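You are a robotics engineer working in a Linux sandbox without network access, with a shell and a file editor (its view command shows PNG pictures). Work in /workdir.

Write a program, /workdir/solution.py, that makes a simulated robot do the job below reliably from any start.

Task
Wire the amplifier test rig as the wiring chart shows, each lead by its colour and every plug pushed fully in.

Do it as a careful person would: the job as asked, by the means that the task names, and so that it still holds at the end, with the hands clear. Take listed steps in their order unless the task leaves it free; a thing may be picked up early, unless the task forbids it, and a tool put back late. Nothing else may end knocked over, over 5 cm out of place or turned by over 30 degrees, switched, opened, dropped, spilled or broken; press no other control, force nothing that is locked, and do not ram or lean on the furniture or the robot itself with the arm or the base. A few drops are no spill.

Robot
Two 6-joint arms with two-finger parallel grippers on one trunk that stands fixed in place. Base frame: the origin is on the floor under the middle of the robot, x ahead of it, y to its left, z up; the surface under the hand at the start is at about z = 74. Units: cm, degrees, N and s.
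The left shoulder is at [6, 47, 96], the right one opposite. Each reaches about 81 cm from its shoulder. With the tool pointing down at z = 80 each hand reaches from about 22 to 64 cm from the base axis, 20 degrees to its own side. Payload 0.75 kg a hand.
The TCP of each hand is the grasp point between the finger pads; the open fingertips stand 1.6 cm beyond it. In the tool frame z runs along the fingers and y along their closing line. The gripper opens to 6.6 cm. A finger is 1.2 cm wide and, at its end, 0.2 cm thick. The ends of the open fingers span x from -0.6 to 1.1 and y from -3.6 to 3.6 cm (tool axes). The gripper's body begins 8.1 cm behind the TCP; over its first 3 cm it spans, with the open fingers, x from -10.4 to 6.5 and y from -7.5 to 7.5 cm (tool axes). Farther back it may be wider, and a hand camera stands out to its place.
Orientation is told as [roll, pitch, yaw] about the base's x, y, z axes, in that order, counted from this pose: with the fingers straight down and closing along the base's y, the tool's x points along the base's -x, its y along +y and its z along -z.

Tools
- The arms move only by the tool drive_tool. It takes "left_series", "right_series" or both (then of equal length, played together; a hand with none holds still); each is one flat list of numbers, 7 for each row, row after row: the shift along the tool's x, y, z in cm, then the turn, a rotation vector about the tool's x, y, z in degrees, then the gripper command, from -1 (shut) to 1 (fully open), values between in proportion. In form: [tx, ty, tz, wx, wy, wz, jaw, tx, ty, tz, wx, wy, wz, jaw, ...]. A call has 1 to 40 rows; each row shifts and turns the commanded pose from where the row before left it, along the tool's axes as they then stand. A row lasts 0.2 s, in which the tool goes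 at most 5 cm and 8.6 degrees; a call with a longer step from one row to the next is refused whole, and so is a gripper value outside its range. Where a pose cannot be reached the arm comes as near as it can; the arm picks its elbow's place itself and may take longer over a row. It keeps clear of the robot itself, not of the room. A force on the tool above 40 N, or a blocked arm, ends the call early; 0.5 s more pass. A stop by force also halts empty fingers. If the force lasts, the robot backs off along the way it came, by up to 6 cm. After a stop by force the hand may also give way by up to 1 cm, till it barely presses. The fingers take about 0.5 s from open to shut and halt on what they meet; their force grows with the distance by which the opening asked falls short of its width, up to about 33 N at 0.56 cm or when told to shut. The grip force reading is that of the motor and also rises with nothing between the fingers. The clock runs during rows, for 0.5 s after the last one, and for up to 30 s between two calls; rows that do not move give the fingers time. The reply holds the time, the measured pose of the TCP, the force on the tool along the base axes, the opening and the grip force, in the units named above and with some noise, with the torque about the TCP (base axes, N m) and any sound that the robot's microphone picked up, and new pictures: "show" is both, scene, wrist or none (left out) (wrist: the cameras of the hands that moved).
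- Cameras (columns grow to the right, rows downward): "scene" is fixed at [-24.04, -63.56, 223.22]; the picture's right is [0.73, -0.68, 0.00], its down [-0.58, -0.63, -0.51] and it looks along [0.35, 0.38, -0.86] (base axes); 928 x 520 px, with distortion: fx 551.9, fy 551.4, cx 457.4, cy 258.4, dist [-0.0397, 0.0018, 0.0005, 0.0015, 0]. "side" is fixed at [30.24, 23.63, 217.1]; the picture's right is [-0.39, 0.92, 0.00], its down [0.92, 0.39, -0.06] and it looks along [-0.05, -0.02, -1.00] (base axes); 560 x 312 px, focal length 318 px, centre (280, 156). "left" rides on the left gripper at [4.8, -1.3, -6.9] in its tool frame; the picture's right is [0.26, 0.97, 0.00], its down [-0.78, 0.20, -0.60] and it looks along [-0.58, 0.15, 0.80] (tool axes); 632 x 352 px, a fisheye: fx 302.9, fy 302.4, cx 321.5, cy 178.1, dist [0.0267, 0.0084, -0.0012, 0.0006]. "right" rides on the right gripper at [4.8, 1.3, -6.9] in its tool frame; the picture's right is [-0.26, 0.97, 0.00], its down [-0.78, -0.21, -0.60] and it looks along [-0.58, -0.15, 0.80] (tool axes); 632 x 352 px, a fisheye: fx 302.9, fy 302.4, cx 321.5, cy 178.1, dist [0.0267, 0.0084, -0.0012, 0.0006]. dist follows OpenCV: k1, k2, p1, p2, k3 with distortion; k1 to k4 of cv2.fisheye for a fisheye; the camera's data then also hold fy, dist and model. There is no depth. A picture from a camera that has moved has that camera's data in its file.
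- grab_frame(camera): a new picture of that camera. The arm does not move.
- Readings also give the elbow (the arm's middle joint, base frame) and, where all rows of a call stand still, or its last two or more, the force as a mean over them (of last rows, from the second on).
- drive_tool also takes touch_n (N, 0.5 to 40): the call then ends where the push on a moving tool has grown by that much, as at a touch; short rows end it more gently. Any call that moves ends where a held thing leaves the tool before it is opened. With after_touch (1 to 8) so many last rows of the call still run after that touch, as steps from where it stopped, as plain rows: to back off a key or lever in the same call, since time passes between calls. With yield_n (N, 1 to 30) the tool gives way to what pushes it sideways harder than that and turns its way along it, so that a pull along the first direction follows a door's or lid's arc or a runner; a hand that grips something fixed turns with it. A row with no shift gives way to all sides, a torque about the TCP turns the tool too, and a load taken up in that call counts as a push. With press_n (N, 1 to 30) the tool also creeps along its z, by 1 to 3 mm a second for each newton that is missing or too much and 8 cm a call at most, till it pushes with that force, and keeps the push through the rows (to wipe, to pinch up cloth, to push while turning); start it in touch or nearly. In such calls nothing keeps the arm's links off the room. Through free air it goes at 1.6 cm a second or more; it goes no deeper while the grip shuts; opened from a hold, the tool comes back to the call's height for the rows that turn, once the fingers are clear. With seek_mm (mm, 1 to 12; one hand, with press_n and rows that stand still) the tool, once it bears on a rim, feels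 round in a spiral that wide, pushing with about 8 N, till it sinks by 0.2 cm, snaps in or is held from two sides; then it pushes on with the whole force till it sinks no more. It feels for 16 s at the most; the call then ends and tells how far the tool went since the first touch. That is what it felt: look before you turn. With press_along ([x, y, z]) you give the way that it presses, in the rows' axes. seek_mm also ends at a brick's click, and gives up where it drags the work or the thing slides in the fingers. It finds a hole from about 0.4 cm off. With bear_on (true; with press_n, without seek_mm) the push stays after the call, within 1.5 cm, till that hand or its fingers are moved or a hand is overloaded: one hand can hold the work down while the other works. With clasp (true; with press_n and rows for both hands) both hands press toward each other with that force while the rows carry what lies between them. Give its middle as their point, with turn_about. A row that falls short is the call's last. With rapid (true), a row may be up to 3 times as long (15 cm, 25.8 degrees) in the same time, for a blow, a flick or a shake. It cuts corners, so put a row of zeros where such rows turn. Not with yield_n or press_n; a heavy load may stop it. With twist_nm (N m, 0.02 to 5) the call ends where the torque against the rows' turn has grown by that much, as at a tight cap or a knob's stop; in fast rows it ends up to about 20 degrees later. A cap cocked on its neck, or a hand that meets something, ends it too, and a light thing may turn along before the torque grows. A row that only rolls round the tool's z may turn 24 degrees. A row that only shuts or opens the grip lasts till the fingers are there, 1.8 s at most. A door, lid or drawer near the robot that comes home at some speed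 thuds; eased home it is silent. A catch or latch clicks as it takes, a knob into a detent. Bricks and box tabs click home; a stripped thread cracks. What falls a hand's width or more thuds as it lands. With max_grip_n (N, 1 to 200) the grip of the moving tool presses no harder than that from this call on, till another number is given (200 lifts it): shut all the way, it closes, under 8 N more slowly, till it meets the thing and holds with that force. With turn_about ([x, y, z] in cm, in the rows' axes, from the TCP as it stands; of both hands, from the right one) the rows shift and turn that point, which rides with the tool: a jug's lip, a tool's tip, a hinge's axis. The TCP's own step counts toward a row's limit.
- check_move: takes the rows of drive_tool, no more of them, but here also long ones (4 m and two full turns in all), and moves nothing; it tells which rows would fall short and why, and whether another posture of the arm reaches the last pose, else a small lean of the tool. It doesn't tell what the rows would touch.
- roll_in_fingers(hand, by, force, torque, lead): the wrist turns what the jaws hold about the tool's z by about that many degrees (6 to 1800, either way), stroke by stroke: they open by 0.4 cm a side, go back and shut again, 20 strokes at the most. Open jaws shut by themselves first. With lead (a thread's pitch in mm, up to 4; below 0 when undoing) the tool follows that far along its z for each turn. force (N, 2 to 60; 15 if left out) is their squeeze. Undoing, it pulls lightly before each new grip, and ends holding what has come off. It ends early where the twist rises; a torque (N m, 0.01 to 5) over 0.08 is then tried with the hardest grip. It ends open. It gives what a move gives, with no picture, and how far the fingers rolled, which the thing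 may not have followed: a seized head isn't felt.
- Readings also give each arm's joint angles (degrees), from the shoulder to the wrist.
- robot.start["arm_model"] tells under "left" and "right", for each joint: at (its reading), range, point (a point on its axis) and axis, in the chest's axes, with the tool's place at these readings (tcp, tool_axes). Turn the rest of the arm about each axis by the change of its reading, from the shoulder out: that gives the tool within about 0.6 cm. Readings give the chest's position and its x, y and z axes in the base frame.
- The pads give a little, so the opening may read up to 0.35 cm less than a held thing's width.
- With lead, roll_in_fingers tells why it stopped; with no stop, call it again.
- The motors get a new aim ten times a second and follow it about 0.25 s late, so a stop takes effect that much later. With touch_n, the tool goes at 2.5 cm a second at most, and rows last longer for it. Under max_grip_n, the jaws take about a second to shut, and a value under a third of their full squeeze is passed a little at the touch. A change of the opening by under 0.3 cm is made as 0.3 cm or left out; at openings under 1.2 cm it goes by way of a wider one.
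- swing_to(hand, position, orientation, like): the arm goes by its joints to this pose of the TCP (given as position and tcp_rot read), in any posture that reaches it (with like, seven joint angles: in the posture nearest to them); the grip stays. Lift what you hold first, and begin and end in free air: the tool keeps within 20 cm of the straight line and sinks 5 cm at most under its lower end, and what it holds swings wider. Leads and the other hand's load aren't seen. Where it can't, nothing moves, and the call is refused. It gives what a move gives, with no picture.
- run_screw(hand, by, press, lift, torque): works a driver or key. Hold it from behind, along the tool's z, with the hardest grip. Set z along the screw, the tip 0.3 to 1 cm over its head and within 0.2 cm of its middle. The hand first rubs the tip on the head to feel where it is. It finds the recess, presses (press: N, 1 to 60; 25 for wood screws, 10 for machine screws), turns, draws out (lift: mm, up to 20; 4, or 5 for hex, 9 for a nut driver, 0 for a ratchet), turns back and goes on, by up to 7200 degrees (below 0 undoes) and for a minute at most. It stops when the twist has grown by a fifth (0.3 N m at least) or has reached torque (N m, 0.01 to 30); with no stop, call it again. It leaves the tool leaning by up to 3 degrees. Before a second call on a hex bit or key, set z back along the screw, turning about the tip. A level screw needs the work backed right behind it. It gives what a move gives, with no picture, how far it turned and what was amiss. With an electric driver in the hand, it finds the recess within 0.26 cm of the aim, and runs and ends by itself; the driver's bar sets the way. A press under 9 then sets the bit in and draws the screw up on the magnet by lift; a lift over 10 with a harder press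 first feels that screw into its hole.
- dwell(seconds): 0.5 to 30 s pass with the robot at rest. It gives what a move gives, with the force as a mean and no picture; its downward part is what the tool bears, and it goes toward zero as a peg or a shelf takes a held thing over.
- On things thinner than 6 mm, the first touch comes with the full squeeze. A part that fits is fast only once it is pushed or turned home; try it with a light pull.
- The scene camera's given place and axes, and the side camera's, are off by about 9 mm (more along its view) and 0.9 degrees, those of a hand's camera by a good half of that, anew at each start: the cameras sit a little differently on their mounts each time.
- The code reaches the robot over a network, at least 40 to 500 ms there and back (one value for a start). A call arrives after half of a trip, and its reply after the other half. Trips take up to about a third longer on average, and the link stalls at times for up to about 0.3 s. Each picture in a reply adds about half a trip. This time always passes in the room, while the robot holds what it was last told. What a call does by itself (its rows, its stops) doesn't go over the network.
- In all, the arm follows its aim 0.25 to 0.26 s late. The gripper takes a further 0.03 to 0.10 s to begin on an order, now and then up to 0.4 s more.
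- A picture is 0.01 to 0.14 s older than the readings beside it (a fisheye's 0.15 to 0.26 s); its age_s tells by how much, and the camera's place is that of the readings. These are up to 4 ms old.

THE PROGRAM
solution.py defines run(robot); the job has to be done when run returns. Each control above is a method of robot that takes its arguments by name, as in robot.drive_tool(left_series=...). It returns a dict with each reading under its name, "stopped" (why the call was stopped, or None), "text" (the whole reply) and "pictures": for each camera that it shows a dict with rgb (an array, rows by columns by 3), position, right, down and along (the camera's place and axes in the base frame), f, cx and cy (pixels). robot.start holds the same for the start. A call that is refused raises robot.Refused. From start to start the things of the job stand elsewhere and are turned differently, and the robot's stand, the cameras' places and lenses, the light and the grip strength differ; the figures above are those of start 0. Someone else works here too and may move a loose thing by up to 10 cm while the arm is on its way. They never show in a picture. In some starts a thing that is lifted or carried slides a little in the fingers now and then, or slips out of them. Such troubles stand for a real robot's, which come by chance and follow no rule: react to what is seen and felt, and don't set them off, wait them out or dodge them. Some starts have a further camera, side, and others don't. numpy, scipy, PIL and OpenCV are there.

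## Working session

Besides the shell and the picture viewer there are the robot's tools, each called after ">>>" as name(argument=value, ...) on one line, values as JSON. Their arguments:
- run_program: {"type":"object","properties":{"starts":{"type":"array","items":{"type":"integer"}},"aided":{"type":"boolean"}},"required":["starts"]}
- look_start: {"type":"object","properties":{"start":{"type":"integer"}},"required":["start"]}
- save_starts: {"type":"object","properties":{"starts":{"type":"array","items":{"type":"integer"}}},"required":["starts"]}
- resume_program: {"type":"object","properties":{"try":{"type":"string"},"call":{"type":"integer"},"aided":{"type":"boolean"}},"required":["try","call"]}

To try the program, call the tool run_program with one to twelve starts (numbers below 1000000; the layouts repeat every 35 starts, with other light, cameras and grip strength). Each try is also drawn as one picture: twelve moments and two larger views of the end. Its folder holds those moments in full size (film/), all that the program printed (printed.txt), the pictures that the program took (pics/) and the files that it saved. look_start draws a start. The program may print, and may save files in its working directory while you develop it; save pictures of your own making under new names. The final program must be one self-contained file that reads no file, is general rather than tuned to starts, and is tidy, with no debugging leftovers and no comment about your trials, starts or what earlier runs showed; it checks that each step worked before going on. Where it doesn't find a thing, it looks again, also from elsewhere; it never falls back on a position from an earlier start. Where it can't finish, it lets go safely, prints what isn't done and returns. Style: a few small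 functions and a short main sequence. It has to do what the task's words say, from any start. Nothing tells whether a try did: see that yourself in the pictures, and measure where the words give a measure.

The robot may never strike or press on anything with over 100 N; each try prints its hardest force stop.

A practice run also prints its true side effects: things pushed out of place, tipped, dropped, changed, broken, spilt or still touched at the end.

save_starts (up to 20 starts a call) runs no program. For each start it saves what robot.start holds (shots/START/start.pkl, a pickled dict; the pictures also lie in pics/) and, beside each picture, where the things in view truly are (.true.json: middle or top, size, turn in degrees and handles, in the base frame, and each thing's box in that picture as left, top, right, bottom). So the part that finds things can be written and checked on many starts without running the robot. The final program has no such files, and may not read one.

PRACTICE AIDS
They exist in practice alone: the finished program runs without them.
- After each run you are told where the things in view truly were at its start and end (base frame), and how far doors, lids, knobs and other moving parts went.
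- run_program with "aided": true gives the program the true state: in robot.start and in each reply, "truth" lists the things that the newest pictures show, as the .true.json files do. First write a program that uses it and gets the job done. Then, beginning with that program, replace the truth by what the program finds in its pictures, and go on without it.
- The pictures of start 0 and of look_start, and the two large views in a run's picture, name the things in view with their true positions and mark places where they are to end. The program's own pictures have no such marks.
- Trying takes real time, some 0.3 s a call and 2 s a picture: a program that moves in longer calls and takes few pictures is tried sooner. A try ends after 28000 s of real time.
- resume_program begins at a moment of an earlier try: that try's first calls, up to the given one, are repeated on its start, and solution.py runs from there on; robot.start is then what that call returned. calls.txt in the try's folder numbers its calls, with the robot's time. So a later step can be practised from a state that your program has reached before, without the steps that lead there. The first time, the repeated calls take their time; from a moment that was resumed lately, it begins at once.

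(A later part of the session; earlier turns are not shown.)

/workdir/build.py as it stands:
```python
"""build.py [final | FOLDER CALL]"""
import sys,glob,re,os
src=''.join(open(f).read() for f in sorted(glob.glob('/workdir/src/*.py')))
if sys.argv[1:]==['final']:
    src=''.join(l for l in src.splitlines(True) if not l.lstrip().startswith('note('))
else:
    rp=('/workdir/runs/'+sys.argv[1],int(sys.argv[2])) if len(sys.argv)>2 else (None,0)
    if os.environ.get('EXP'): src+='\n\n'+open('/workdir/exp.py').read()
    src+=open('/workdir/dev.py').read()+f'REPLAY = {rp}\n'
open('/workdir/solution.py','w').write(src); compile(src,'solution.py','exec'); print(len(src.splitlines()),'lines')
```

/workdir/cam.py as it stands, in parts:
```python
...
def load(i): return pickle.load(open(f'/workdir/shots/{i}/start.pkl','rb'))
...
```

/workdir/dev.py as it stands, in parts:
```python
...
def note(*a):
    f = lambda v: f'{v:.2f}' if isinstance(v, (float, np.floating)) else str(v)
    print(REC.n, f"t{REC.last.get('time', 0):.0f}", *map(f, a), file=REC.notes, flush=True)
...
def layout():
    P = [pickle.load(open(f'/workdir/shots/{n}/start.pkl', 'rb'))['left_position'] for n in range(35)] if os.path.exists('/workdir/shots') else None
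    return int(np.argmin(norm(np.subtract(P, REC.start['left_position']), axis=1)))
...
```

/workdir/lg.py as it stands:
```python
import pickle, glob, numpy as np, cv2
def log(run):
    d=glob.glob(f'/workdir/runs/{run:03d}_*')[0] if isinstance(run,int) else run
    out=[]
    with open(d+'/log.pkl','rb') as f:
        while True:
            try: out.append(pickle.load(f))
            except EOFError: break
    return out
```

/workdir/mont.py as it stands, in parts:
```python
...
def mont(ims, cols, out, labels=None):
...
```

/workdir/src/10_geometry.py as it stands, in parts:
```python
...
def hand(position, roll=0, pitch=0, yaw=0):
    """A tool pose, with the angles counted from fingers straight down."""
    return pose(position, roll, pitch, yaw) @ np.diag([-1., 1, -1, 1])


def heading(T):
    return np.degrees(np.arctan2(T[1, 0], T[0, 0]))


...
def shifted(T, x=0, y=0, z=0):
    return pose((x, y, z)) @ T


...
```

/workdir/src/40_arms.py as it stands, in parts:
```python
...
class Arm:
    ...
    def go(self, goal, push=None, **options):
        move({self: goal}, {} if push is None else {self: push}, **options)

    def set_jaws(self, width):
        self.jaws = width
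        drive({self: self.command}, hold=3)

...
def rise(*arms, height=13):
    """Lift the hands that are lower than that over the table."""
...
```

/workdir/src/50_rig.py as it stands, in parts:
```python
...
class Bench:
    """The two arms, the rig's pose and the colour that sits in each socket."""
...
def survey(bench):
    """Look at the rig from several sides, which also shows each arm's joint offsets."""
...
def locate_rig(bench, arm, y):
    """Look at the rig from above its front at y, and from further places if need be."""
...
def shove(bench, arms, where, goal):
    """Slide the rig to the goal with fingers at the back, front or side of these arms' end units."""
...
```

>>> run_program(starts=[0,7,13,20,33,34], aided=true)

```text
start 0: the program ran to its end; ended at 72 s after 28 calls; force stops 0; side effects: none; picture: runs/029_start0/film.png
truly, at the start (base frame, cm): patch lead middle [36.1, 70.9, 74.2]; banana plug middle [36.5, 59.5, 74.6], turned -168.0 degrees; banana plug middle [40.2, 60.3, 74.6], turned -168.0 degrees; patch lead middle [23.2, 85.1, 74.2]; banana plug middle [26.0, 74.1, 74.6], turned -156.0 degrees; banana plug middle [29.4, 75.7, 74.6], turned -156.0 degrees; patch lead middle [32.1, 69.8, 74.4]; banana plug middle [29.0, 58.7, 74.6], turned 178.0 degrees; banana plug middle [32.8, 58.6, 74.6], turned 178.0 degrees; patch lead middle [34.0, -70.1, 74.2]; jack plug middle [35.7, -60.9, 74.6], turned 8.0 degrees; jack plug middle [39.5, -60.4, 74.6], turned 8.0 degrees; patch lead middle [25.6, -58.8, 74.2]; banana plug middle [24.3, -47.5, 74.6], turned -3.0 degrees; banana plug middle [28.1, -47.7, 74.6], turned -3.0 degrees; patch lead middle [43.2, -60.8, 74.2]
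truly, at the end (base frame, cm): patch lead middle [36.1, 70.9, 74.2]; banana plug middle [36.5, 59.5, 74.6], turned -168.0 degrees; banana plug middle [40.2, 60.3, 74.6], turned -168.0 degrees; patch lead middle [23.2, 85.1, 74.2]; banana plug middle [26.0, 74.1, 74.6], turned -156.0 degrees; banana plug middle [29.4, 75.7, 74.6], turned -156.0 degrees; patch lead middle [32.1, 69.8, 74.4]; banana plug middle [29.0, 58.7, 74.6], turned 178.0 degrees; banana plug middle [32.8, 58.6, 74.6], turned 178.0 degrees; patch lead middle [34.0, -70.1, 74.2]; jack plug middle [35.7, -60.9, 74.6], turned 8.0 degrees; jack plug middle [39.5, -60.4, 74.6], turned 8.0 degrees; patch lead middle [25.6, -58.8, 74.2]; banana plug middle [24.3, -47.5, 74.6], turned -3.0 degrees; banana plug middle [28.1, -47.7, 74.6], turned -3.0 degrees; patch lead middle [43.2, -60.8, 74.2]
calls 28 sim 71.5 real 782

start 7: the program ran to its end; ended at 68 s after 28 calls; force stops 0; side effects: wash tee was pushed out of place; picture: runs/029_start7/film.png
truly, at the start (base frame, cm): patch lead middle [27.5, 55.3, 74.2]; banana plug middle [24.8, 44.2, 74.6], turned 180.0 degrees; banana plug middle [28.6, 44.2, 74.6], turned 180.0 degrees; patch lead middle [17.3, 69.9, 74.1]; banana plug middle [20.4, 59.0, 74.6], turned -154.0 degrees; banana plug middle [23.9, 60.6, 74.6], turned -154.0 degrees; patch lead middle [46.0, 62.7, 74.2]; banana plug middle [38.1, 54.5, 74.6], turned 145.0 degrees; banana plug middle [41.2, 52.3, 74.6], turned 145.0 degrees; patch lead middle [22.6, -79.5, 74.2]; jack plug middle [21.4, -68.3, 74.6], turned -4.0 degrees; jack plug middle [25.2, -68.5, 74.6], turned -4.0 degrees; patch lead middle [30.8, -78.3, 74.2]; banana plug middle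 [29.4, -67.0, 74.6], turned -3.0 degrees; banana plug middle [33.2, -67.1, 74.6], turned -3.0 degrees; patch lead middle [38.5, -81.3, 74.2]
truly, at the end (base frame, cm): patch lead middle [27.5, 55.3, 74.2]; banana plug middle [24.8, 44.2, 74.6], turned 180.0 degrees; banana plug middle [28.6, 44.2, 74.6], turned 180.0 degrees; patch lead middle [17.3, 69.9, 74.1]; banana plug middle [20.4, 59.0, 74.6], turned -154.0 degrees; banana plug middle [23.9, 60.6, 74.6], turned -154.0 degrees; patch lead middle [42.9, 64.5, 74.2]; banana plug middle [38.1, 54.4, 74.6], turned 158.0 degrees; banana plug middle [41.5, 53.1, 74.6], turned 166.0 degrees; patch lead middle [22.6, -79.5, 74.2]; jack plug middle [21.4, -68.3, 74.6], turned -4.0 degrees; jack plug middle [25.2, -68.5, 74.6], turned -4.0 degrees; patch lead middle [30.8, -78.3, 74.2]; banana plug middle [29.4, -67.0, 74.6], turned -3.0 degrees; banana plug middle [33.2, -67.1, 74.6], turned -3.0 degrees; patch lead middle [38.5, -81.3, 74.2]
calls 28 sim 68.3 real 664

start 13: the program ran to its end; ended at 77 s after 28 calls; force stops 0; side effects: wash tee was pushed out of place; picture: runs/029_start13/film.png
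truly, at the start (base frame, cm): patch lead middle [40.4, 61.4, 74.2]; banana plug middle [36.1, 50.9, 74.6], turned 167.0 degrees; banana plug middle [39.8, 50.1, 74.6], turned 167.0 degrees; patch lead middle [22.6, 66.8, 74.2]; banana plug middle [25.0, 55.7, 74.6], turned -158.0 degrees; banana plug middle [28.6, 57.1, 74.6], turned -158.0 degrees; patch lead middle [46.4, 70.1, 74.2]; banana plug middle [44.7, 58.8, 74.6], turned -179.0 degrees; banana plug middle [48.5, 58.9, 74.6], turned -179.0 degrees; patch lead middle [30.3, -74.1, 74.2]; jack plug middle [27.9, -63.9, 74.6], turned 18.0 degrees; jack plug middle [31.5, -62.7, 74.6], turned 18.0 degrees; patch lead middle [33.0, -80.1, 74.4]; banana plug middle [33.1, -69.5, 74.6], turned -9.0 degrees; banana plug middle [36.9, -70.2, 74.6], turned -9.0 degrees; patch lead middle [36.3, -74.5, 74.2]
truly, at the end (base frame, cm): patch lead middle [40.4, 61.4, 74.2]; banana plug middle [36.1, 50.9, 74.6], turned 167.0 degrees; banana plug middle [39.8, 50.1, 74.6], turned 167.0 degrees; patch lead middle [22.6, 66.8, 74.2]; banana plug middle [25.0, 55.7, 74.6], turned -158.0 degrees; banana plug middle [28.6, 57.1, 74.6], turned -158.0 degrees; patch lead middle [46.4, 70.1, 74.2]; banana plug middle [44.7, 58.8, 74.6], turned -179.0 degrees; patch lead middle [30.3, -74.1, 74.2]; jack plug middle [27.9, -63.9, 74.6], turned 18.0 degrees; jack plug middle [31.5, -62.7, 74.6], turned 18.0 degrees; patch lead middle [33.0, -80.1, 74.4]; banana plug middle [33.1, -69.5, 74.6], turned -9.0 degrees; banana plug middle [36.9, -70.2, 74.6], turned -9.0 degrees; patch lead middle [36.3, -74.5, 74.2]; banana plug middle [37.3, -63.2, 74.6], turned -15.0 degrees
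calls 28 sim 76.9 real 776

start 20: the program ran to its end; ended at 73 s after 28 calls; force stops 0; side effects: wash tee was pushed out of place; picture: runs/029_start20/film.png
truly, at the start (base frame, cm): patch lead middle [41.4, 64.1, 74.2]; banana plug middle [37.1, 54.0, 74.6], turned 158.0 degrees; banana plug middle [40.6, 52.6, 74.6], turned 158.0 degrees; patch lead middle [25.2, 64.9, 74.2]; banana plug middle [24.7, 53.5, 74.6], turned -173.0 degrees; banana plug middle [28.4, 54.0, 74.6], turned -173.0 degrees; patch lead middle [46.8, 71.7, 74.2]; banana plug middle [44.4, 60.6, 74.6], turned 178.0 degrees; banana plug middle [48.2, 60.4, 74.6], turned 178.0 degrees; patch lead middle [28.5, -72.7, 74.2]; jack plug middle [24.5, -62.2, 74.6], turned 11.0 degrees; jack plug middle [28.2, -61.5, 74.6], turned 11.0 degrees; patch lead middle [35.1, -78.3, 74.2]; banana plug middle [32.4, -67.1, 74.6], turned -1.0 degrees; banana plug middle [36.2, -67.2, 74.6], turned -1.0 degrees; patch lead middle [43.1, -74.0, 74.2]
truly, at the end (base frame, cm): patch lead middle [41.4, 64.1, 74.2]; banana plug middle [37.1, 54.0, 74.6], turned 158.0 degrees; banana plug middle [40.6, 52.6, 74.6], turned 158.0 degrees; patch lead middle [25.2, 64.9, 74.2]; banana plug middle [24.7, 53.5, 74.6], turned -173.0 degrees; banana plug middle [28.4, 54.0, 74.6], turned -173.0 degrees; patch lead middle [46.8, 71.7, 74.2]; banana plug middle [44.4, 60.6, 74.6], turned 178.0 degrees; banana plug middle [48.2, 60.4, 74.6], turned 178.0 degrees; patch lead middle [28.5, -72.7, 74.2]; jack plug middle [24.5, -62.2, 74.6], turned 11.0 degrees; jack plug middle [28.2, -61.5, 74.6], turned 11.0 degrees; patch lead middle [35.1, -78.3, 74.2]; banana plug middle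 [32.4, -67.1, 74.6], turned -1.0 degrees; banana plug middle [36.2, -67.2, 74.6], turned -1.0 degrees; patch lead middle [43.1, -74.0, 74.2]
calls 28 sim 72.6 real 698

start 33: the program ran to its end; ended at 75 s after 28 calls; force stops 0; side effects: none; picture: runs/029_start33/film.png
truly, at the start (base frame, cm): patch lead middle [34.2, 90.7, 74.2]; banana plug middle [32.7, 79.4, 74.6], turned -178.0 degrees; banana plug middle [36.5, 79.5, 74.6], turned -178.0 degrees; patch lead middle [40.3, 76.8, 74.2]; banana plug middle [34.2, 67.2, 74.6], turned 157.0 degrees; banana plug middle [37.7, 65.7, 74.6], turned 157.0 degrees; patch lead middle [51.5, 87.6, 74.2]; banana plug middle [46.1, 77.5, 74.6], turned 161.0 degrees; banana plug middle [49.7, 76.3, 74.6], turned 161.0 degrees; patch lead middle [30.2, -57.1, 74.2]; jack plug middle [28.4, -46.0, 74.6], turned 0.0 degrees; jack plug middle [32.2, -46.0, 74.6], turned 0.0 degrees; patch lead middle [40.9, -61.7, 74.4]; banana plug middle [34.1, -52.8, 74.6], turned 24.0 degrees; banana plug middle [37.4, -50.8, 74.6], turned 22.0 degrees; patch lead middle [43.3, -61.5, 74.4]
truly, at the end (base frame, cm): patch lead middle [34.2, 90.7, 74.2]; banana plug middle [32.7, 79.4, 74.6], turned -178.0 degrees; banana plug middle [36.5, 79.5, 74.6], turned -178.0 degrees; patch lead middle [40.3, 76.8, 74.2]; banana plug middle [34.2, 67.2, 74.6], turned 157.0 degrees; banana plug middle [37.7, 65.7, 74.6], turned 157.0 degrees; patch lead middle [51.5, 87.6, 74.2]; banana plug middle [46.1, 77.5, 74.6], turned 161.0 degrees; banana plug middle [49.7, 76.3, 74.6], turned 161.0 degrees; patch lead middle [30.2, -57.1, 74.2]; jack plug middle [28.4, -46.0, 74.6], turned 0.0 degrees; jack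 plug middle [32.2, -46.0, 74.6], turned 0.0 degrees; patch lead middle [40.9, -61.7, 74.4]; banana plug middle [34.1, -52.8, 74.6], turned 24.0 degrees; banana plug middle [37.4, -50.8, 74.6], turned 22.0 degrees; patch lead middle [43.3, -61.5, 74.4]
calls 28 sim 74.7 real 902

start 34: the program ran to its end; ended at 74 s after 29 calls; force stops 0; side effects: none; picture: runs/029_start34/film.png
truly, at the start (base frame, cm): patch lead middle [37.9, 65.3, 74.4]; banana plug middle [32.3, 55.6, 74.6], turned 158.0 degrees; banana plug middle [35.8, 54.2, 74.6], turned 158.0 degrees; patch lead middle [24.0, 82.4, 74.2]; banana plug middle [21.8, 71.2, 74.6], turned 179.0 degrees; banana plug middle [25.6, 71.2, 74.6], turned 179.0 degrees; patch lead middle [32.4, 78.4, 74.2]; banana plug middle [33.5, 67.1, 74.6], turned -165.0 degrees; banana plug middle [37.2, 68.1, 74.6], turned -165.0 degrees; patch lead middle [16.8, -73.7, 74.2]; jack plug middle [15.1, -62.5, 74.6], turned -10.0 degrees; jack plug middle [18.8, -63.1, 74.6], turned -10.0 degrees; patch lead middle [26.9, -66.8, 74.2]; banana plug middle [22.8, -56.1, 74.6], turned 11.0 degrees; banana plug middle [26.6, -55.4, 74.6], turned 11.0 degrees; patch lead middle [37.2, -70.5, 74.2]
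truly, at the end (base frame, cm): patch lead middle [37.9, 65.3, 74.4]; banana plug middle [32.3, 55.6, 74.6], turned 158.0 degrees; banana plug middle [35.8, 54.2, 74.6], turned 158.0 degrees; patch lead middle [24.0, 82.4, 74.2]; banana plug middle [21.8, 71.2, 74.6], turned 179.0 degrees; banana plug middle [25.6, 71.2, 74.6], turned 179.0 degrees; patch lead middle [32.4, 78.4, 74.2]; banana plug middle [33.5, 67.1, 74.6], turned -165.0 degrees; banana plug middle [37.2, 68.1, 74.6], turned -165.0 degrees; patch lead middle [16.8, -73.7, 74.2]; patch lead middle [26.9, -66.8, 74.2]; banana plug middle [26.6, -55.4, 74.6], turned 11.0 degrees; patch lead middle [37.2, -70.5, 74.2]; teal t-shirt middle [48.1, 53.5, 77.2], its own corners (two of the hem, then the upper outer ends) [[43.5, 49.5, 74.2], [47.6, 60.8, 74.1], [41.6, 54.0, 74.5], [50.4, 45.7, 74.1]], the middle of its top edge [41.1, 46.4, 75.6], 15% lying open; folded grey t-shirt middle [56.4, -54.1, 76.9], turned -89.0 degrees; folded grey t-shirt middle [58.1, -53.6, 74.9], turned -91.0 degrees
calls 29 sim 74.3 real 818
```

```bash
cd /workdir; cat > e6.py <<'E'
from lg import *; from mont import *
import sys
ims=[];lab=[]
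for n in eval(sys.argv[2]):
    L=log(f'runs/{sys.argv[1]}_start{n}'); ks=[i for i,l in enumerate(L) if 'left' in l[2].get('pictures',{}) and i>7]
    for k in [ks[i] for i in eval(sys.argv[3])]:
        p=L[k][2]['pictures']['left']['rgb'][::-1,::-1,::-1][10:340,100:540]
        ims.append(cv2.resize(np.clip((p/255.)**.7*255,0,255).astype(np.uint8),None,fx=.8,fy=.8,interpolation=cv2.INTER_AREA)); lab.append(f'{n}:{k}')
mont(ims,len(eval(sys.argv[3])),'v/a.png',lab)
E
python e6.py 029 "[0,7,13,20,33,34]" "[0,1,-1]"; grep -h "pinch\|rig moved" runs/029_*/notes.txt
```

```text
13 t42 pinch 0.35
19 t54 rig moved [0.04 0.02 0.01] -0.19
27 t69 rig moved [-10.76   0.09   0.01] -0.59
13 t47 pinch 0.78
19 t59 rig moved [-0.1  -0.04 -0.  ] 0.24
27 t74 rig moved [-10.62   0.18  -0.  ] -0.52
13 t43 pinch 0.93
19 t55 rig moved [ 0.    0.01 -0.01] 0.19
27 t70 rig moved [-10.64   0.06  -0.01] 0.16
13 t45 pinch 0.70
19 t58 rig moved [ 0.07  0.02 -0.  ] -0.63
27 t72 rig moved [-10.63   0.04  -0.  ] -1.13
14 t47 pinch 0.50
20 t58 rig moved [0.   0.02 0.01] 0.01
28 t72 rig moved [-10.05   0.09   0.01] -0.29
13 t41 pinch 0.37
19 t53 rig moved [-0.04 -0.02 -0.  ] -0.12
27 t66 rig moved [-10.04   0.09  -0.  ] -0.71
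```

View /workdir/v/a.png

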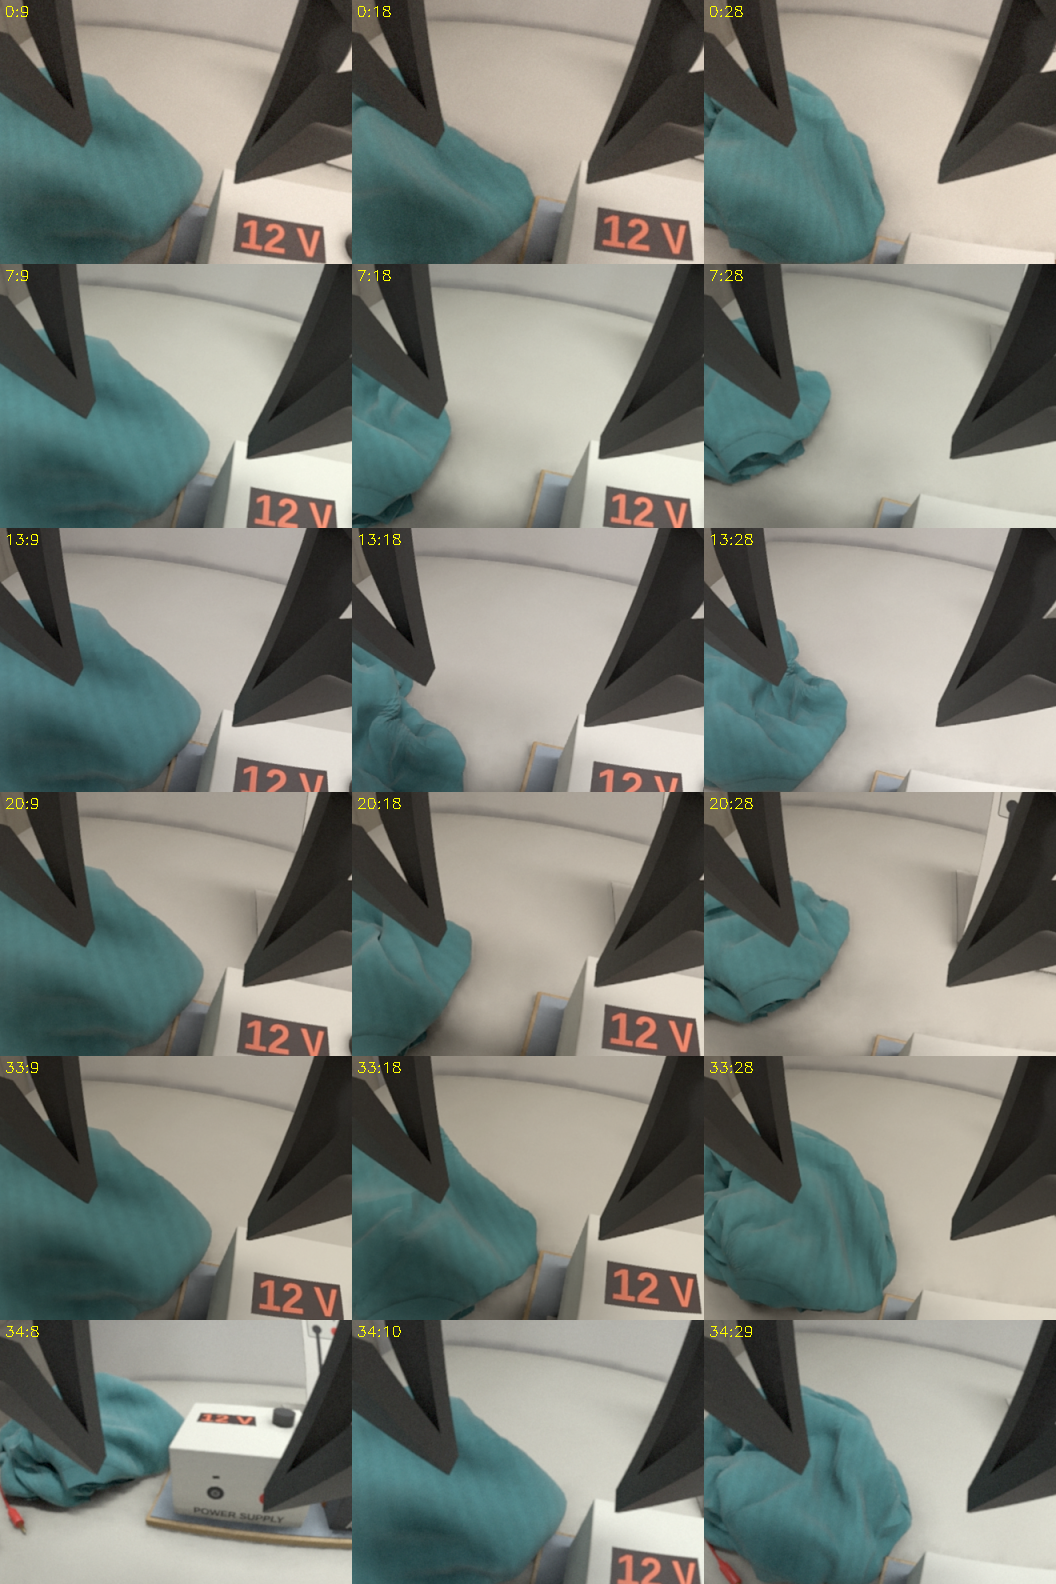

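```bash
cd /workdir; python - <<'E'
from lg import *
for n in (34,7):
    L=log(f'runs/029_start{n}')
    for i,l in enumerate(L):
        T=l[2].get('truth') or []
        s=[(t['name'],t['centre']) for t in T if 'plug' not in t['name'] and 'lead' not in t['name']]
        if s: print(n,i,list(l[2].get('pictures',{})),len(T),s)
import json,glob
c={}
for f in glob.glob('shots/*/pics/*.true.json'):
    T=json.load(open(f)); T=T if isinstance(T,list) else T.get('things',T)
    for t in T:
        if 'plug' not in t['name'] and 'lead' not in t['name']: c.setdefault(t['name'],[]).append((f.split('/')[1],f.split('_')[-1][:5],t['centre']))
for k,v in c.items(): print(k,len(v),v[:6])
E
grep -n "F \[" runs/029_start20/notes.txt | sed -n 14,26p | cut -c1-150
```

```text
34 4 ['right', 'left'] 16 [('amplifier test rig', [46.5, 2.3, 78.8])]
34 5 ['right', 'left'] 16 [('amplifier test rig', [46.5, 2.3, 78.8])]
34 6 ['right', 'left'] 15 [('amplifier test rig', [46.5, 2.3, 78.8]), ('teal t-shirt', [49.4, 53.7, 77.6])]
36:7 t30 move r [ 42.4 -34.8  87.2 -10.6 -20.7   0.6] err [ 0.2  -0.04  0.17 -0.54 -0.74  0.27] w 6.61 F [-9. -6.  0.] lag [-0.1 -0.4  0.5 -0.8  0.3  
41:8 t33 move l [ 42.1  28.8  88.8   9.5 -20.3  -0.1] err [-0.11 -0.08 -0.21 -0.03  0.51  0.11] w 6.61 F [-1.  1. -9.] lag [ 0.1  1.3  0.5 -0.  -0.2  
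42:9 t35 move l [57.9 35.9 88.1 -0.8 -9.6  0.4] err [-0.17 -0.32  0.14 -0.75  0.35  0.13] w 6.61 F [-15.   3.  -1.] lag [ 0.3 -0.5  0.5  0.4  0.1  0.2
43:10 t36 move l [ 63.1  39.6  84.    0.1 -19.8  -0.1] err [ 0.1  -0.21  0.04  0.06  0.21 -0.24] w 6.61 F [-15.   2.   2.] lag [ 0.4 -0.1 -0.2  0.5  0
44:11 t38 move l [ 63.5  39.5  77.   -0.2 -20.7   0.2] err [ 0.46 -0.23  0.82 -0.17 -0.7   0.02] w 6.61 F [-2.  0. 10.] lag [ 0.4 -0.8 -1.2  0.6  0.9 
45:12 t40 move l [ 63.6  39.6  76.6  -0.4 -21.6   0. ] err [ 0.58 -0.2   1.   -0.4  -1.62 -0.3 ] w 6.61 F [ 0. -2. 18.] lag [ 0.4 -2.1 -1.5  0.9  0.1 
47:14 t46 move l [ 63.8  49.6  77.4  -1.3 -19.4   0.7] err [-0.16 -0.63 -0.6  -1.24  0.59  0.07] w 0.87 F [-6. -2. -4.] lag [ 0.5  1.7  0.5  1.1 -0.2 
48:16 t50 move l [ 63.7  50.2  84.8  -0.5 -18.9   0.3] err [-0.31 -0.09 -1.21 -0.5   1.14 -0.01] w 2.99 F [-1.  0. -7.] lag [ 0.2  2.   0.9  1.1 -0.5 
49:17 t51 move l [ 63.5  50.2  87.7  -0.9 -17.6   0.5] err [-0.2   0.05 -1.26 -0.37  1.28  0.03] w 6.58 F [-3. -0. -8.] lag [ 0.1  2.2  0.6  0.7 -0.3 
50:18 t53 move l [58.1 36.1 86.9  0.  -9.3  0. ] err [ 0.03 -0.12 -1.14  0.02  0.71 -0.13] w 6.58 F [18. -3. -4.] lag [-0.2  2.4 -0.4  0.7 -0.8 -0.4]
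51:19 t55 move l [46.2 21.4 91.7  0.8 -4.8 -0.2] err [ 0.17  0.2  -0.33  0.78  0.19 -0.29] w 6.58 F [11. -6. -3.] lag [-0.4  1.7 -0.7 -0.   0.  -0.5]
54:20 t58 move l [ 62.2  30.3  88.1 -22.6 -22.9   9.6] err [ 0.13 -0.25  0.12 -0.71  0.34  0.1 ] w 0.00 F [-15.   2.   2.] lag [ 0.3 -0.  -0.2  0.2  1
55:20 t58 move r [ 62.3 -36.4  88.1  21.3 -24.1  -8.9] err [ 0.05 -0.33  0.07 -0.66 -0.61 -0.23] w 0.00 F [-15.  -1.   1.] lag [ 0.2 -0.7  1.1 -1.2 -0
```

```bash
cd /workdir; cat > exp.py <<'E'
def run(robot):
    bench = Bench(robot); L, R = bench.arms
    n = layout()
    survey(bench)
    def looks():
        L.jaws = 6.6
        rise(L, height=15)
        L.go(bench.rig @ hand((7, 39, 14), pitch=-10), look=True)
    def whole():
        rise(L, height=15)
        L.go(bench.home @ hand((2, 47, 30), pitch=0), look=True)
    def at(x, y, z): return bench.rig @ hand((x, y, z), pitch=-20)
    a, way = {0: ((12, 42.5), [(13, 50, 12), (13, 44.5, 3)]), 7: ((12, 42.5), [(13, 53, 4), (13, 44.5, 3)]),
              33: ((12, 42.5), [(14, 52, 9), (13, 44, 3)]), 34: ((12, 42.5), [(20, 50, 8), (13, 44, 3)]),
              13: ((12, 42.5), [(12, 47, 15), (13, 44.5, 3)]), 20: ((14, 42.5), [(26, 45, 4)])}[n]
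    whole()
    if n == 20:
        shove(bench, bench.arms, 'back', shifted(bench.rig, x=-12))
        locate_rig(bench, L, 24)
    looks()
    L.go(at(*a, 10))
    L.go(at(*a, 2.2), speed=2)
    L.go(at(*a, 1.6), push=(0, 0, -3), speed=.5)
    L.set_jaws(0)
    note('pinch', L.opening)
    for b in way:
        L.go(at(*b), speed=2)
    L.set_jaws(3)
    L.go(at(*b[:2], 12), speed=3)
    looks()
    whole()
    locate_rig(bench, L, 24)
    note('rig moved', bench.rig[:3, 3] - bench.home[:3, 3], heading(bench.rig))
    shove(bench, bench.arms, 'back', shifted(bench.rig, x=-6))
    whole()
E
EXP=1 python build.py
```

```text
877 lines
```

>>> run_program(starts=[0,7,13,20,33,34], aided=true)

```text
start 0: the program ran to its end; ended at 77 s after 31 calls; force stops 0; side effects: none; picture: runs/030_start0/film.png
truly, at the start (base frame, cm): patch lead middle [36.1, 70.9, 74.2]; banana plug middle [36.5, 59.5, 74.6], turned -168.0 degrees; banana plug middle [40.2, 60.3, 74.6], turned -168.0 degrees; patch lead middle [23.2, 85.1, 74.2]; banana plug middle [26.0, 74.1, 74.6], turned -156.0 degrees; banana plug middle [29.4, 75.7, 74.6], turned -156.0 degrees; patch lead middle [32.1, 69.8, 74.4]; banana plug middle [29.0, 58.7, 74.6], turned 178.0 degrees; banana plug middle [32.8, 58.6, 74.6], turned 178.0 degrees; patch lead middle [34.0, -70.1, 74.2]; jack plug middle [35.7, -60.9, 74.6], turned 8.0 degrees; jack plug middle [39.5, -60.4, 74.6], turned 8.0 degrees; patch lead middle [25.6, -58.8, 74.2]; banana plug middle [24.3, -47.5, 74.6], turned -3.0 degrees; banana plug middle [28.1, -47.7, 74.6], turned -3.0 degrees; patch lead middle [43.2, -60.8, 74.2]
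truly, at the end (base frame, cm): patch lead middle [36.1, 70.9, 74.2]; banana plug middle [36.5, 59.5, 74.6], turned -168.0 degrees; banana plug middle [40.2, 60.3, 74.6], turned -168.0 degrees; patch lead middle [23.2, 85.1, 74.2]; banana plug middle [26.0, 74.1, 74.6], turned -156.0 degrees; banana plug middle [29.4, 75.7, 74.6], turned -156.0 degrees; patch lead middle [32.1, 69.8, 74.4]; banana plug middle [29.0, 58.7, 74.6], turned 178.0 degrees; banana plug middle [32.8, 58.6, 74.6], turned 178.0 degrees; patch lead middle [34.0, -70.1, 74.2]; jack plug middle [35.7, -60.9, 74.6], turned 8.0 degrees; jack plug middle [39.5, -60.4, 74.6], turned 8.0 degrees; patch lead middle [25.6, -58.8, 74.2]; banana plug middle [24.3, -47.5, 74.6], turned -3.0 degrees; banana plug middle [28.1, -47.7, 74.6], turned -3.0 degrees; patch lead middle [43.2, -60.8, 74.2]
calls 31 sim 76.6 real 825

start 7: the program ran to its end; ended at 75 s after 30 calls; force stops 0; side effects: none; picture: runs/030_start7/film.png
truly, at the start (base frame, cm): patch lead middle [27.5, 55.3, 74.2]; banana plug middle [24.8, 44.2, 74.6], turned 180.0 degrees; banana plug middle [28.6, 44.2, 74.6], turned 180.0 degrees; patch lead middle [17.3, 69.9, 74.1]; banana plug middle [20.4, 59.0, 74.6], turned -154.0 degrees; banana plug middle [23.9, 60.6, 74.6], turned -154.0 degrees; patch lead middle [46.0, 62.7, 74.2]; banana plug middle [38.1, 54.5, 74.6], turned 145.0 degrees; banana plug middle [41.2, 52.3, 74.6], turned 145.0 degrees; patch lead middle [22.6, -79.5, 74.2]; jack plug middle [21.4, -68.3, 74.6], turned -4.0 degrees; jack plug middle [25.2, -68.5, 74.6], turned -4.0 degrees; patch lead middle [30.8, -78.3, 74.2]; banana plug middle [29.4, -67.0, 74.6], turned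 -3.0 degrees; banana plug middle [33.2, -67.1, 74.6], turned -3.0 degrees; patch lead middle [38.5, -81.3, 74.2]
truly, at the end (base frame, cm): patch lead middle [27.5, 55.3, 74.2]; banana plug middle [24.8, 44.2, 74.6], turned 180.0 degrees; banana plug middle [28.6, 44.2, 74.6], turned 180.0 degrees; patch lead middle [17.3, 69.9, 74.1]; banana plug middle [20.4, 59.0, 74.6], turned -154.0 degrees; banana plug middle [23.9, 60.6, 74.6], turned -154.0 degrees; patch lead middle [44.5, 63.8, 74.2]; banana plug middle [38.1, 54.5, 74.6], turned 148.0 degrees; banana plug middle [41.3, 52.7, 74.6], turned 157.0 degrees; patch lead middle [22.6, -79.5, 74.2]; jack plug middle [21.4, -68.3, 74.6], turned -4.0 degrees; jack plug middle [25.2, -68.5, 74.6], turned -4.0 degrees; patch lead middle [30.8, -78.3, 74.2]; banana plug middle [29.4, -67.0, 74.6], turned -3.0 degrees; banana plug middle [33.2, -67.1, 74.6], turned -3.0 degrees; patch lead middle [38.5, -81.3, 74.2]
calls 30 sim 74.5 real 887

start 13: the program ran to its end; ended at 80 s after 31 calls; force stops 0; side effects: none; picture: runs/030_start13/film.png
truly, at the start (base frame, cm): patch lead middle [40.4, 61.4, 74.2]; banana plug middle [36.1, 50.9, 74.6], turned 167.0 degrees; banana plug middle [39.8, 50.1, 74.6], turned 167.0 degrees; patch lead middle [22.6, 66.8, 74.2]; banana plug middle [25.0, 55.7, 74.6], turned -158.0 degrees; banana plug middle [28.6, 57.1, 74.6], turned -158.0 degrees; patch lead middle [46.4, 70.1, 74.2]; banana plug middle [44.7, 58.8, 74.6], turned -179.0 degrees; banana plug middle [48.5, 58.9, 74.6], turned -179.0 degrees; patch lead middle [30.3, -74.1, 74.2]; jack plug middle [27.9, -63.9, 74.6], turned 18.0 degrees; jack plug middle [31.5, -62.7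, 74.6], turned 18.0 degrees; patch lead middle [33.0, -80.1, 74.4]; banana plug middle [33.1, -69.5, 74.6], turned -9.0 degrees; banana plug middle [36.9, -70.2, 74.6], turned -9.0 degrees; patch lead middle [36.3, -74.5, 74.2]
truly, at the end (base frame, cm): patch lead middle [40.4, 61.4, 74.2]; banana plug middle [36.1, 50.9, 74.6], turned 167.0 degrees; banana plug middle [39.8, 50.1, 74.6], turned 167.0 degrees; patch lead middle [22.6, 66.8, 74.2]; banana plug middle [25.0, 55.7, 74.6], turned -158.0 degrees; banana plug middle [28.6, 57.1, 74.6], turned -158.0 degrees; patch lead middle [46.4, 70.1, 74.2]; banana plug middle [44.7, 58.8, 74.6], turned -179.0 degrees; banana plug middle [48.5, 58.9, 74.6], turned -179.0 degrees; patch lead middle [30.3, -74.1, 74.2]; jack plug middle [27.9, -63.9, 74.6], turned 18.0 degrees; jack plug middle [31.5, -62.7, 74.6], turned 18.0 degrees; patch lead middle [33.0, -80.1, 74.4]; banana plug middle [33.1, -69.5, 74.6], turned -9.0 degrees; banana plug middle [36.9, -70.2, 74.6], turned -9.0 degrees; patch lead middle [36.3, -74.5, 74.2]
calls 31 sim 79.7 real 913

start 20: the program ran to its end; ended at 96 s after 37 calls; force stops 0; side effects: none; picture: runs/030_start20/film.png
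truly, at the start (base frame, cm): patch lead middle [41.4, 64.1, 74.2]; banana plug middle [37.1, 54.0, 74.6], turned 158.0 degrees; banana plug middle [40.6, 52.6, 74.6], turned 158.0 degrees; patch lead middle [25.2, 64.9, 74.2]; banana plug middle [24.7, 53.5, 74.6], turned -173.0 degrees; banana plug middle [28.4, 54.0, 74.6], turned -173.0 degrees; patch lead middle [46.8, 71.7, 74.2]; banana plug middle [44.4, 60.6, 74.6], turned 178.0 degrees; banana plug middle [48.2, 60.4, 74.6], turned 178.0 degrees; patch lead middle [28.5, -72.7, 74.2]; jack plug middle [24.5, -62.2, 74.6], turned 11.0 degrees; jack plug middle [28.2, -61.5, 74.6], turned 11.0 degrees; patch lead middle [35.1, -78.3, 74.2]; banana plug middle [32.4, -67.1, 74.6], turned -1.0 degrees; banana plug middle [36.2, -67.2, 74.6], turned -1.0 degrees; patch lead middle [43.1, -74.0, 74.2]
truly, at the end (base frame, cm): patch lead middle [41.4, 64.1, 74.2]; banana plug middle [37.1, 54.0, 74.6], turned 158.0 degrees; banana plug middle [40.6, 52.6, 74.6], turned 158.0 degrees; patch lead middle [25.2, 64.9, 74.2]; banana plug middle [24.7, 53.5, 74.6], turned -173.0 degrees; banana plug middle [28.4, 54.0, 74.6], turned -173.0 degrees; patch lead middle [46.8, 71.7, 74.2]; banana plug middle [44.4, 60.6, 74.6], turned 178.0 degrees; banana plug middle [48.2, 60.4, 74.6], turned 178.0 degrees; patch lead middle [28.5, -72.7, 74.2]; jack plug middle [24.5, -62.2, 74.6], turned 11.0 degrees; jack plug middle [28.2, -61.5, 74.6], turned 11.0 degrees; patch lead middle [35.1, -78.3, 74.2]; banana plug middle [32.4, -67.1, 74.6], turned -1.0 degrees; banana plug middle [36.2, -67.2, 74.6], turned -1.0 degrees; patch lead middle [43.1, -74.0, 74.2]
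calls 37 sim 96.2 real 1007

start 33: the program ran to its end; ended at 74 s after 31 calls; force stops 0; side effects: none; picture: runs/030_start33/film.png
truly, at the start (base frame, cm): patch lead middle [34.2, 90.7, 74.2]; banana plug middle [32.7, 79.4, 74.6], turned -178.0 degrees; banana plug middle [36.5, 79.5, 74.6], turned -178.0 degrees; patch lead middle [40.3, 76.8, 74.2]; banana plug middle [34.2, 67.2, 74.6], turned 157.0 degrees; banana plug middle [37.7, 65.7, 74.6], turned 157.0 degrees; patch lead middle [51.5, 87.6, 74.2]; banana plug middle [46.1, 77.5, 74.6], turned 161.0 degrees; banana plug middle [49.7, 76.3, 74.6], turned 161.0 degrees; patch lead middle [30.2, -57.1, 74.2]; jack plug middle [28.4, -46.0, 74.6], turned 0.0 degrees; jack plug middle [32.2, -46.0, 74.6], turned 0.0 degrees; patch lead middle [40.9, -61.7, 74.4]; banana plug middle [34.1, -52.8, 74.6], turned 24.0 degrees; banana plug middle [37.4, -50.8, 74.6], turned 22.0 degrees; patch lead middle [43.3, -61.5, 74.4]
truly, at the end (base frame, cm): patch lead middle [34.2, 90.7, 74.2]; banana plug middle [32.7, 79.4, 74.6], turned -178.0 degrees; banana plug middle [36.5, 79.5, 74.6], turned -178.0 degrees; patch lead middle [40.3, 76.8, 74.2]; banana plug middle [34.2, 67.2, 74.6], turned 157.0 degrees; banana plug middle [37.7, 65.7, 74.6], turned 157.0 degrees; patch lead middle [51.5, 87.6, 74.2]; banana plug middle [46.1, 77.5, 74.6], turned 161.0 degrees; banana plug middle [49.7, 76.3, 74.6], turned 161.0 degrees; patch lead middle [30.2, -57.1, 74.2]; jack plug middle [28.4, -46.0, 74.6], turned 0.0 degrees; jack plug middle [32.2, -46.0, 74.6], turned 0.0 degrees; patch lead middle [40.9, -61.7, 74.4]; banana plug middle [34.1, -52.8, 74.6], turned 24.0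 degrees; banana plug middle [37.4, -50.8, 74.6], turned 22.0 degrees; patch lead middle [43.3, -61.5, 74.4]
calls 31 sim 74.3 real 743

start 34: the program ran to its end; ended at 75 s after 31 calls; force stops 0; side effects: none; picture: runs/030_start34/film.png
truly, at the start (base frame, cm): patch lead middle [37.9, 65.3, 74.4]; banana plug middle [32.3, 55.6, 74.6], turned 158.0 degrees; banana plug middle [35.8, 54.2, 74.6], turned 158.0 degrees; patch lead middle [24.0, 82.4, 74.2]; banana plug middle [21.8, 71.2, 74.6], turned 179.0 degrees; banana plug middle [25.6, 71.2, 74.6], turned 179.0 degrees; patch lead middle [32.4, 78.4, 74.2]; banana plug middle [33.5, 67.1, 74.6], turned -165.0 degrees; banana plug middle [37.2, 68.1, 74.6], turned -165.0 degrees; patch lead middle [16.8, -73.7, 74.2]; jack plug middle [15.1, -62.5, 74.6], turned -10.0 degrees; jack plug middle [18.8, -63.1, 74.6], turned -10.0 degrees; patch lead middle [26.9, -66.8, 74.2]; banana plug middle [22.8, -56.1, 74.6], turned 11.0 degrees; banana plug middle [26.6, -55.4, 74.6], turned 11.0 degrees; patch lead middle [37.2, -70.5, 74.2]
truly, at the end (base frame, cm): patch lead middle [37.9, 65.3, 74.4]; banana plug middle [32.3, 55.6, 74.6], turned 158.0 degrees; banana plug middle [35.8, 54.2, 74.6], turned 158.0 degrees; patch lead middle [24.0, 82.4, 74.2]; banana plug middle [21.8, 71.2, 74.6], turned 179.0 degrees; banana plug middle [25.6, 71.2, 74.6], turned 179.0 degrees; patch lead middle [32.4, 78.4, 74.2]; banana plug middle [33.5, 67.1, 74.6], turned -165.0 degrees; banana plug middle [37.2, 68.1, 74.6], turned -165.0 degrees; patch lead middle [16.8, -73.7, 74.2]; patch lead middle [26.9, -66.8, 74.2]; banana plug middle [26.6, -55.4, 74.6], turned 11.0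 degrees; patch lead middle [37.2, -70.5, 74.2]; folded grey t-shirt middle [56.4, -54.1, 76.9], turned -89.0 degrees; folded grey t-shirt middle [58.1, -53.6, 74.9], turned -91.0 degrees; teal t-shirt middle [50.4, 54.5, 76.9], its own corners (two of the hem, then the upper outer ends) [[45.0, 50.8, 74.2], [47.5, 61.2, 74.1], [41.8, 53.7, 74.4], [54.8, 46.1, 74.1]], the middle of its top edge [46.2, 44.1, 75.5], 16% lying open
calls 31 sim 75.2 real 802
```

```bash
cd /workdir; cat > e6.py <<'E'
from lg import *; from mont import *
import sys
ims=[];lab=[]
for n in eval(sys.argv[2]):
    L=log(f'runs/{sys.argv[1]}_start{n}'); ks=[i for i,l in enumerate(L) if 'left' in l[2].get('pictures',{}) and i>7 and 'right' not in l[2]['pictures']]
    for k in [ks[i] for i in eval(sys.argv[3])]:
        p=L[k][2]['pictures']['left']['rgb'][::-1,::-1,::-1][40:340,130:510]
        ims.append(cv2.resize(np.clip((p/255.)**.7*255,0,255).astype(np.uint8),None,fx=.8,fy=.8,interpolation=cv2.INTER_AREA)); lab.append(f'{n}:{k}')
mont(ims,len(eval(sys.argv[3])),'v/a.png',lab)
E
python e6.py 030 "[0,7,13,20,33,34]" "[0,-4,-3,-1]"; grep -h "pinch\|rig moved" runs/030_*/notes.txt
```

```text
14 t45 pinch 0.99
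23 t62 rig moved [0.08 0.   0.01] -0.21
14 t46 pinch 1.01
23 t65 rig moved [-0.09 -0.01 -0.  ] 0.34
22 t62 pinch 0.75
29 t81 rig moved [-8.66 -0.2  -0.  ] -5.94
14 t44 pinch 1.04
23 t60 rig moved [ 0.07 -0.03  0.  ] -0.49
15 t46 pinch 0.94
23 t62 rig moved [2.18 0.29 0.01] -2.93
14 t43 pinch 0.99
22 t62 rig moved [ 0.   -0.04  0.  ] -0.11
```

View /workdir/v/a.png

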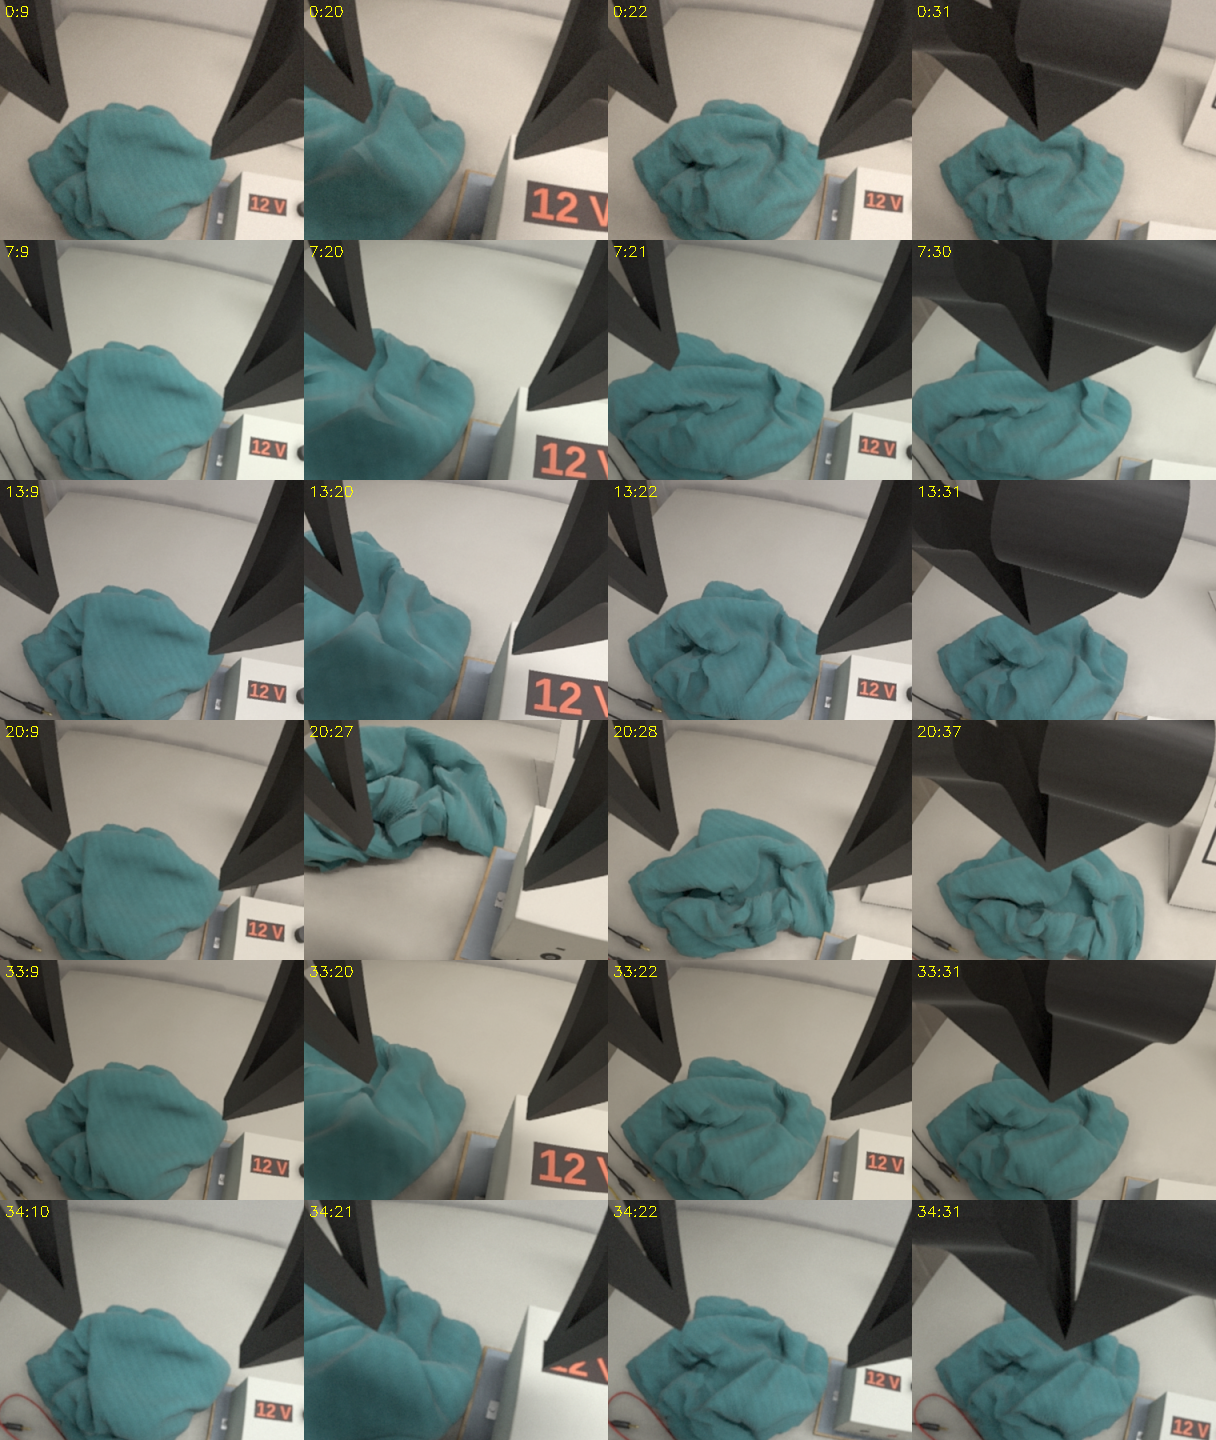

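```bash
cd /workdir
grep -n "def seat" -A32 runs/024_start0/solution.py | cut -c1-190 | head -60; grep -h "seat\|snap" runs/024_start{0,13}/notes.txt | cut -c1-170 | head -40
python - <<'E'
import json
for n in range(35):
    T=json.load(open(f'/workdir/shots/{n}/pics/000_scene.true.json')); T=T if isinstance(T,list) else T.get('things',T)
    P=[t for t in T if 'plug' in t['name'] and t['centre'][0]<24.5]
    if P: print(n,[(t['centre'][0],t['centre'][1],round(t['yaw'])) for t in P])
E
```

```text
111 t213 TEXT heard: snap | stops so far: 1, the hardest at 40 N
165 t302 TEXT heard: snap | stops so far: 1, the hardest at 40 N
51 t110 TEXT heard: snap
100 t197 TEXT heard: snap
143 t273 TEXT heard: snap | stops so far: 1, the hardest at 40 N
0 [(24.3, -47.5, -3)]
2 [(24.3, -52.5, 6)]
6 [(21.1, 62.1, 152), (21.2, -65.3, 9)]
7 [(20.4, 59.0, -154), (23.9, 60.6, -154), (21.4, -68.3, -4)]
8 [(20.3, 66.1, 157), (23.8, 64.7, 157), (20.6, -55.2, 5), (24.4, -54.8, 5)]
9 [(22.2, 64.6, -143), (20.6, -54.3, -15), (24.2, -55.3, -15)]
11 [(22.3, 65.3, -147), (21.4, -59.2, 10)]
12 [(24.1, 52.7, 156), (19.5, 60.1, 173), (23.3, 59.6, 173), (22.3, -68.4, 17)]
15 [(19.4, 62.5, 178), (23.2, 62.3, 178)]
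16 [(24.2, -59.4, -3)]
22 [(22.3, -54.1, -17)]
24 [(20.5, 69.0, 158), (24.1, 67.5, 152), (22.6, -57.8, -7)]
25 [(21.1, 69.4, -168), (19.6, -60.3, -1), (23.4, -60.4, -1)]
26 [(24.2, 64.7, -150), (20.7, -57.1, -19), (24.3, -58.3, -19)]
28 [(23.1, 59.9, -179), (20.3, -63.6, 10), (24.1, -63.1, 9)]
30 [(20.7, 62.4, -164), (24.3, 63.5, -164), (20.6, -62.4, 1), (24.4, -62.4, 1)]
34 [(21.8, 71.2, 179), (15.1, -62.5, -10), (18.8, -63.1, -10), (22.8, -56.1, 11)]
```

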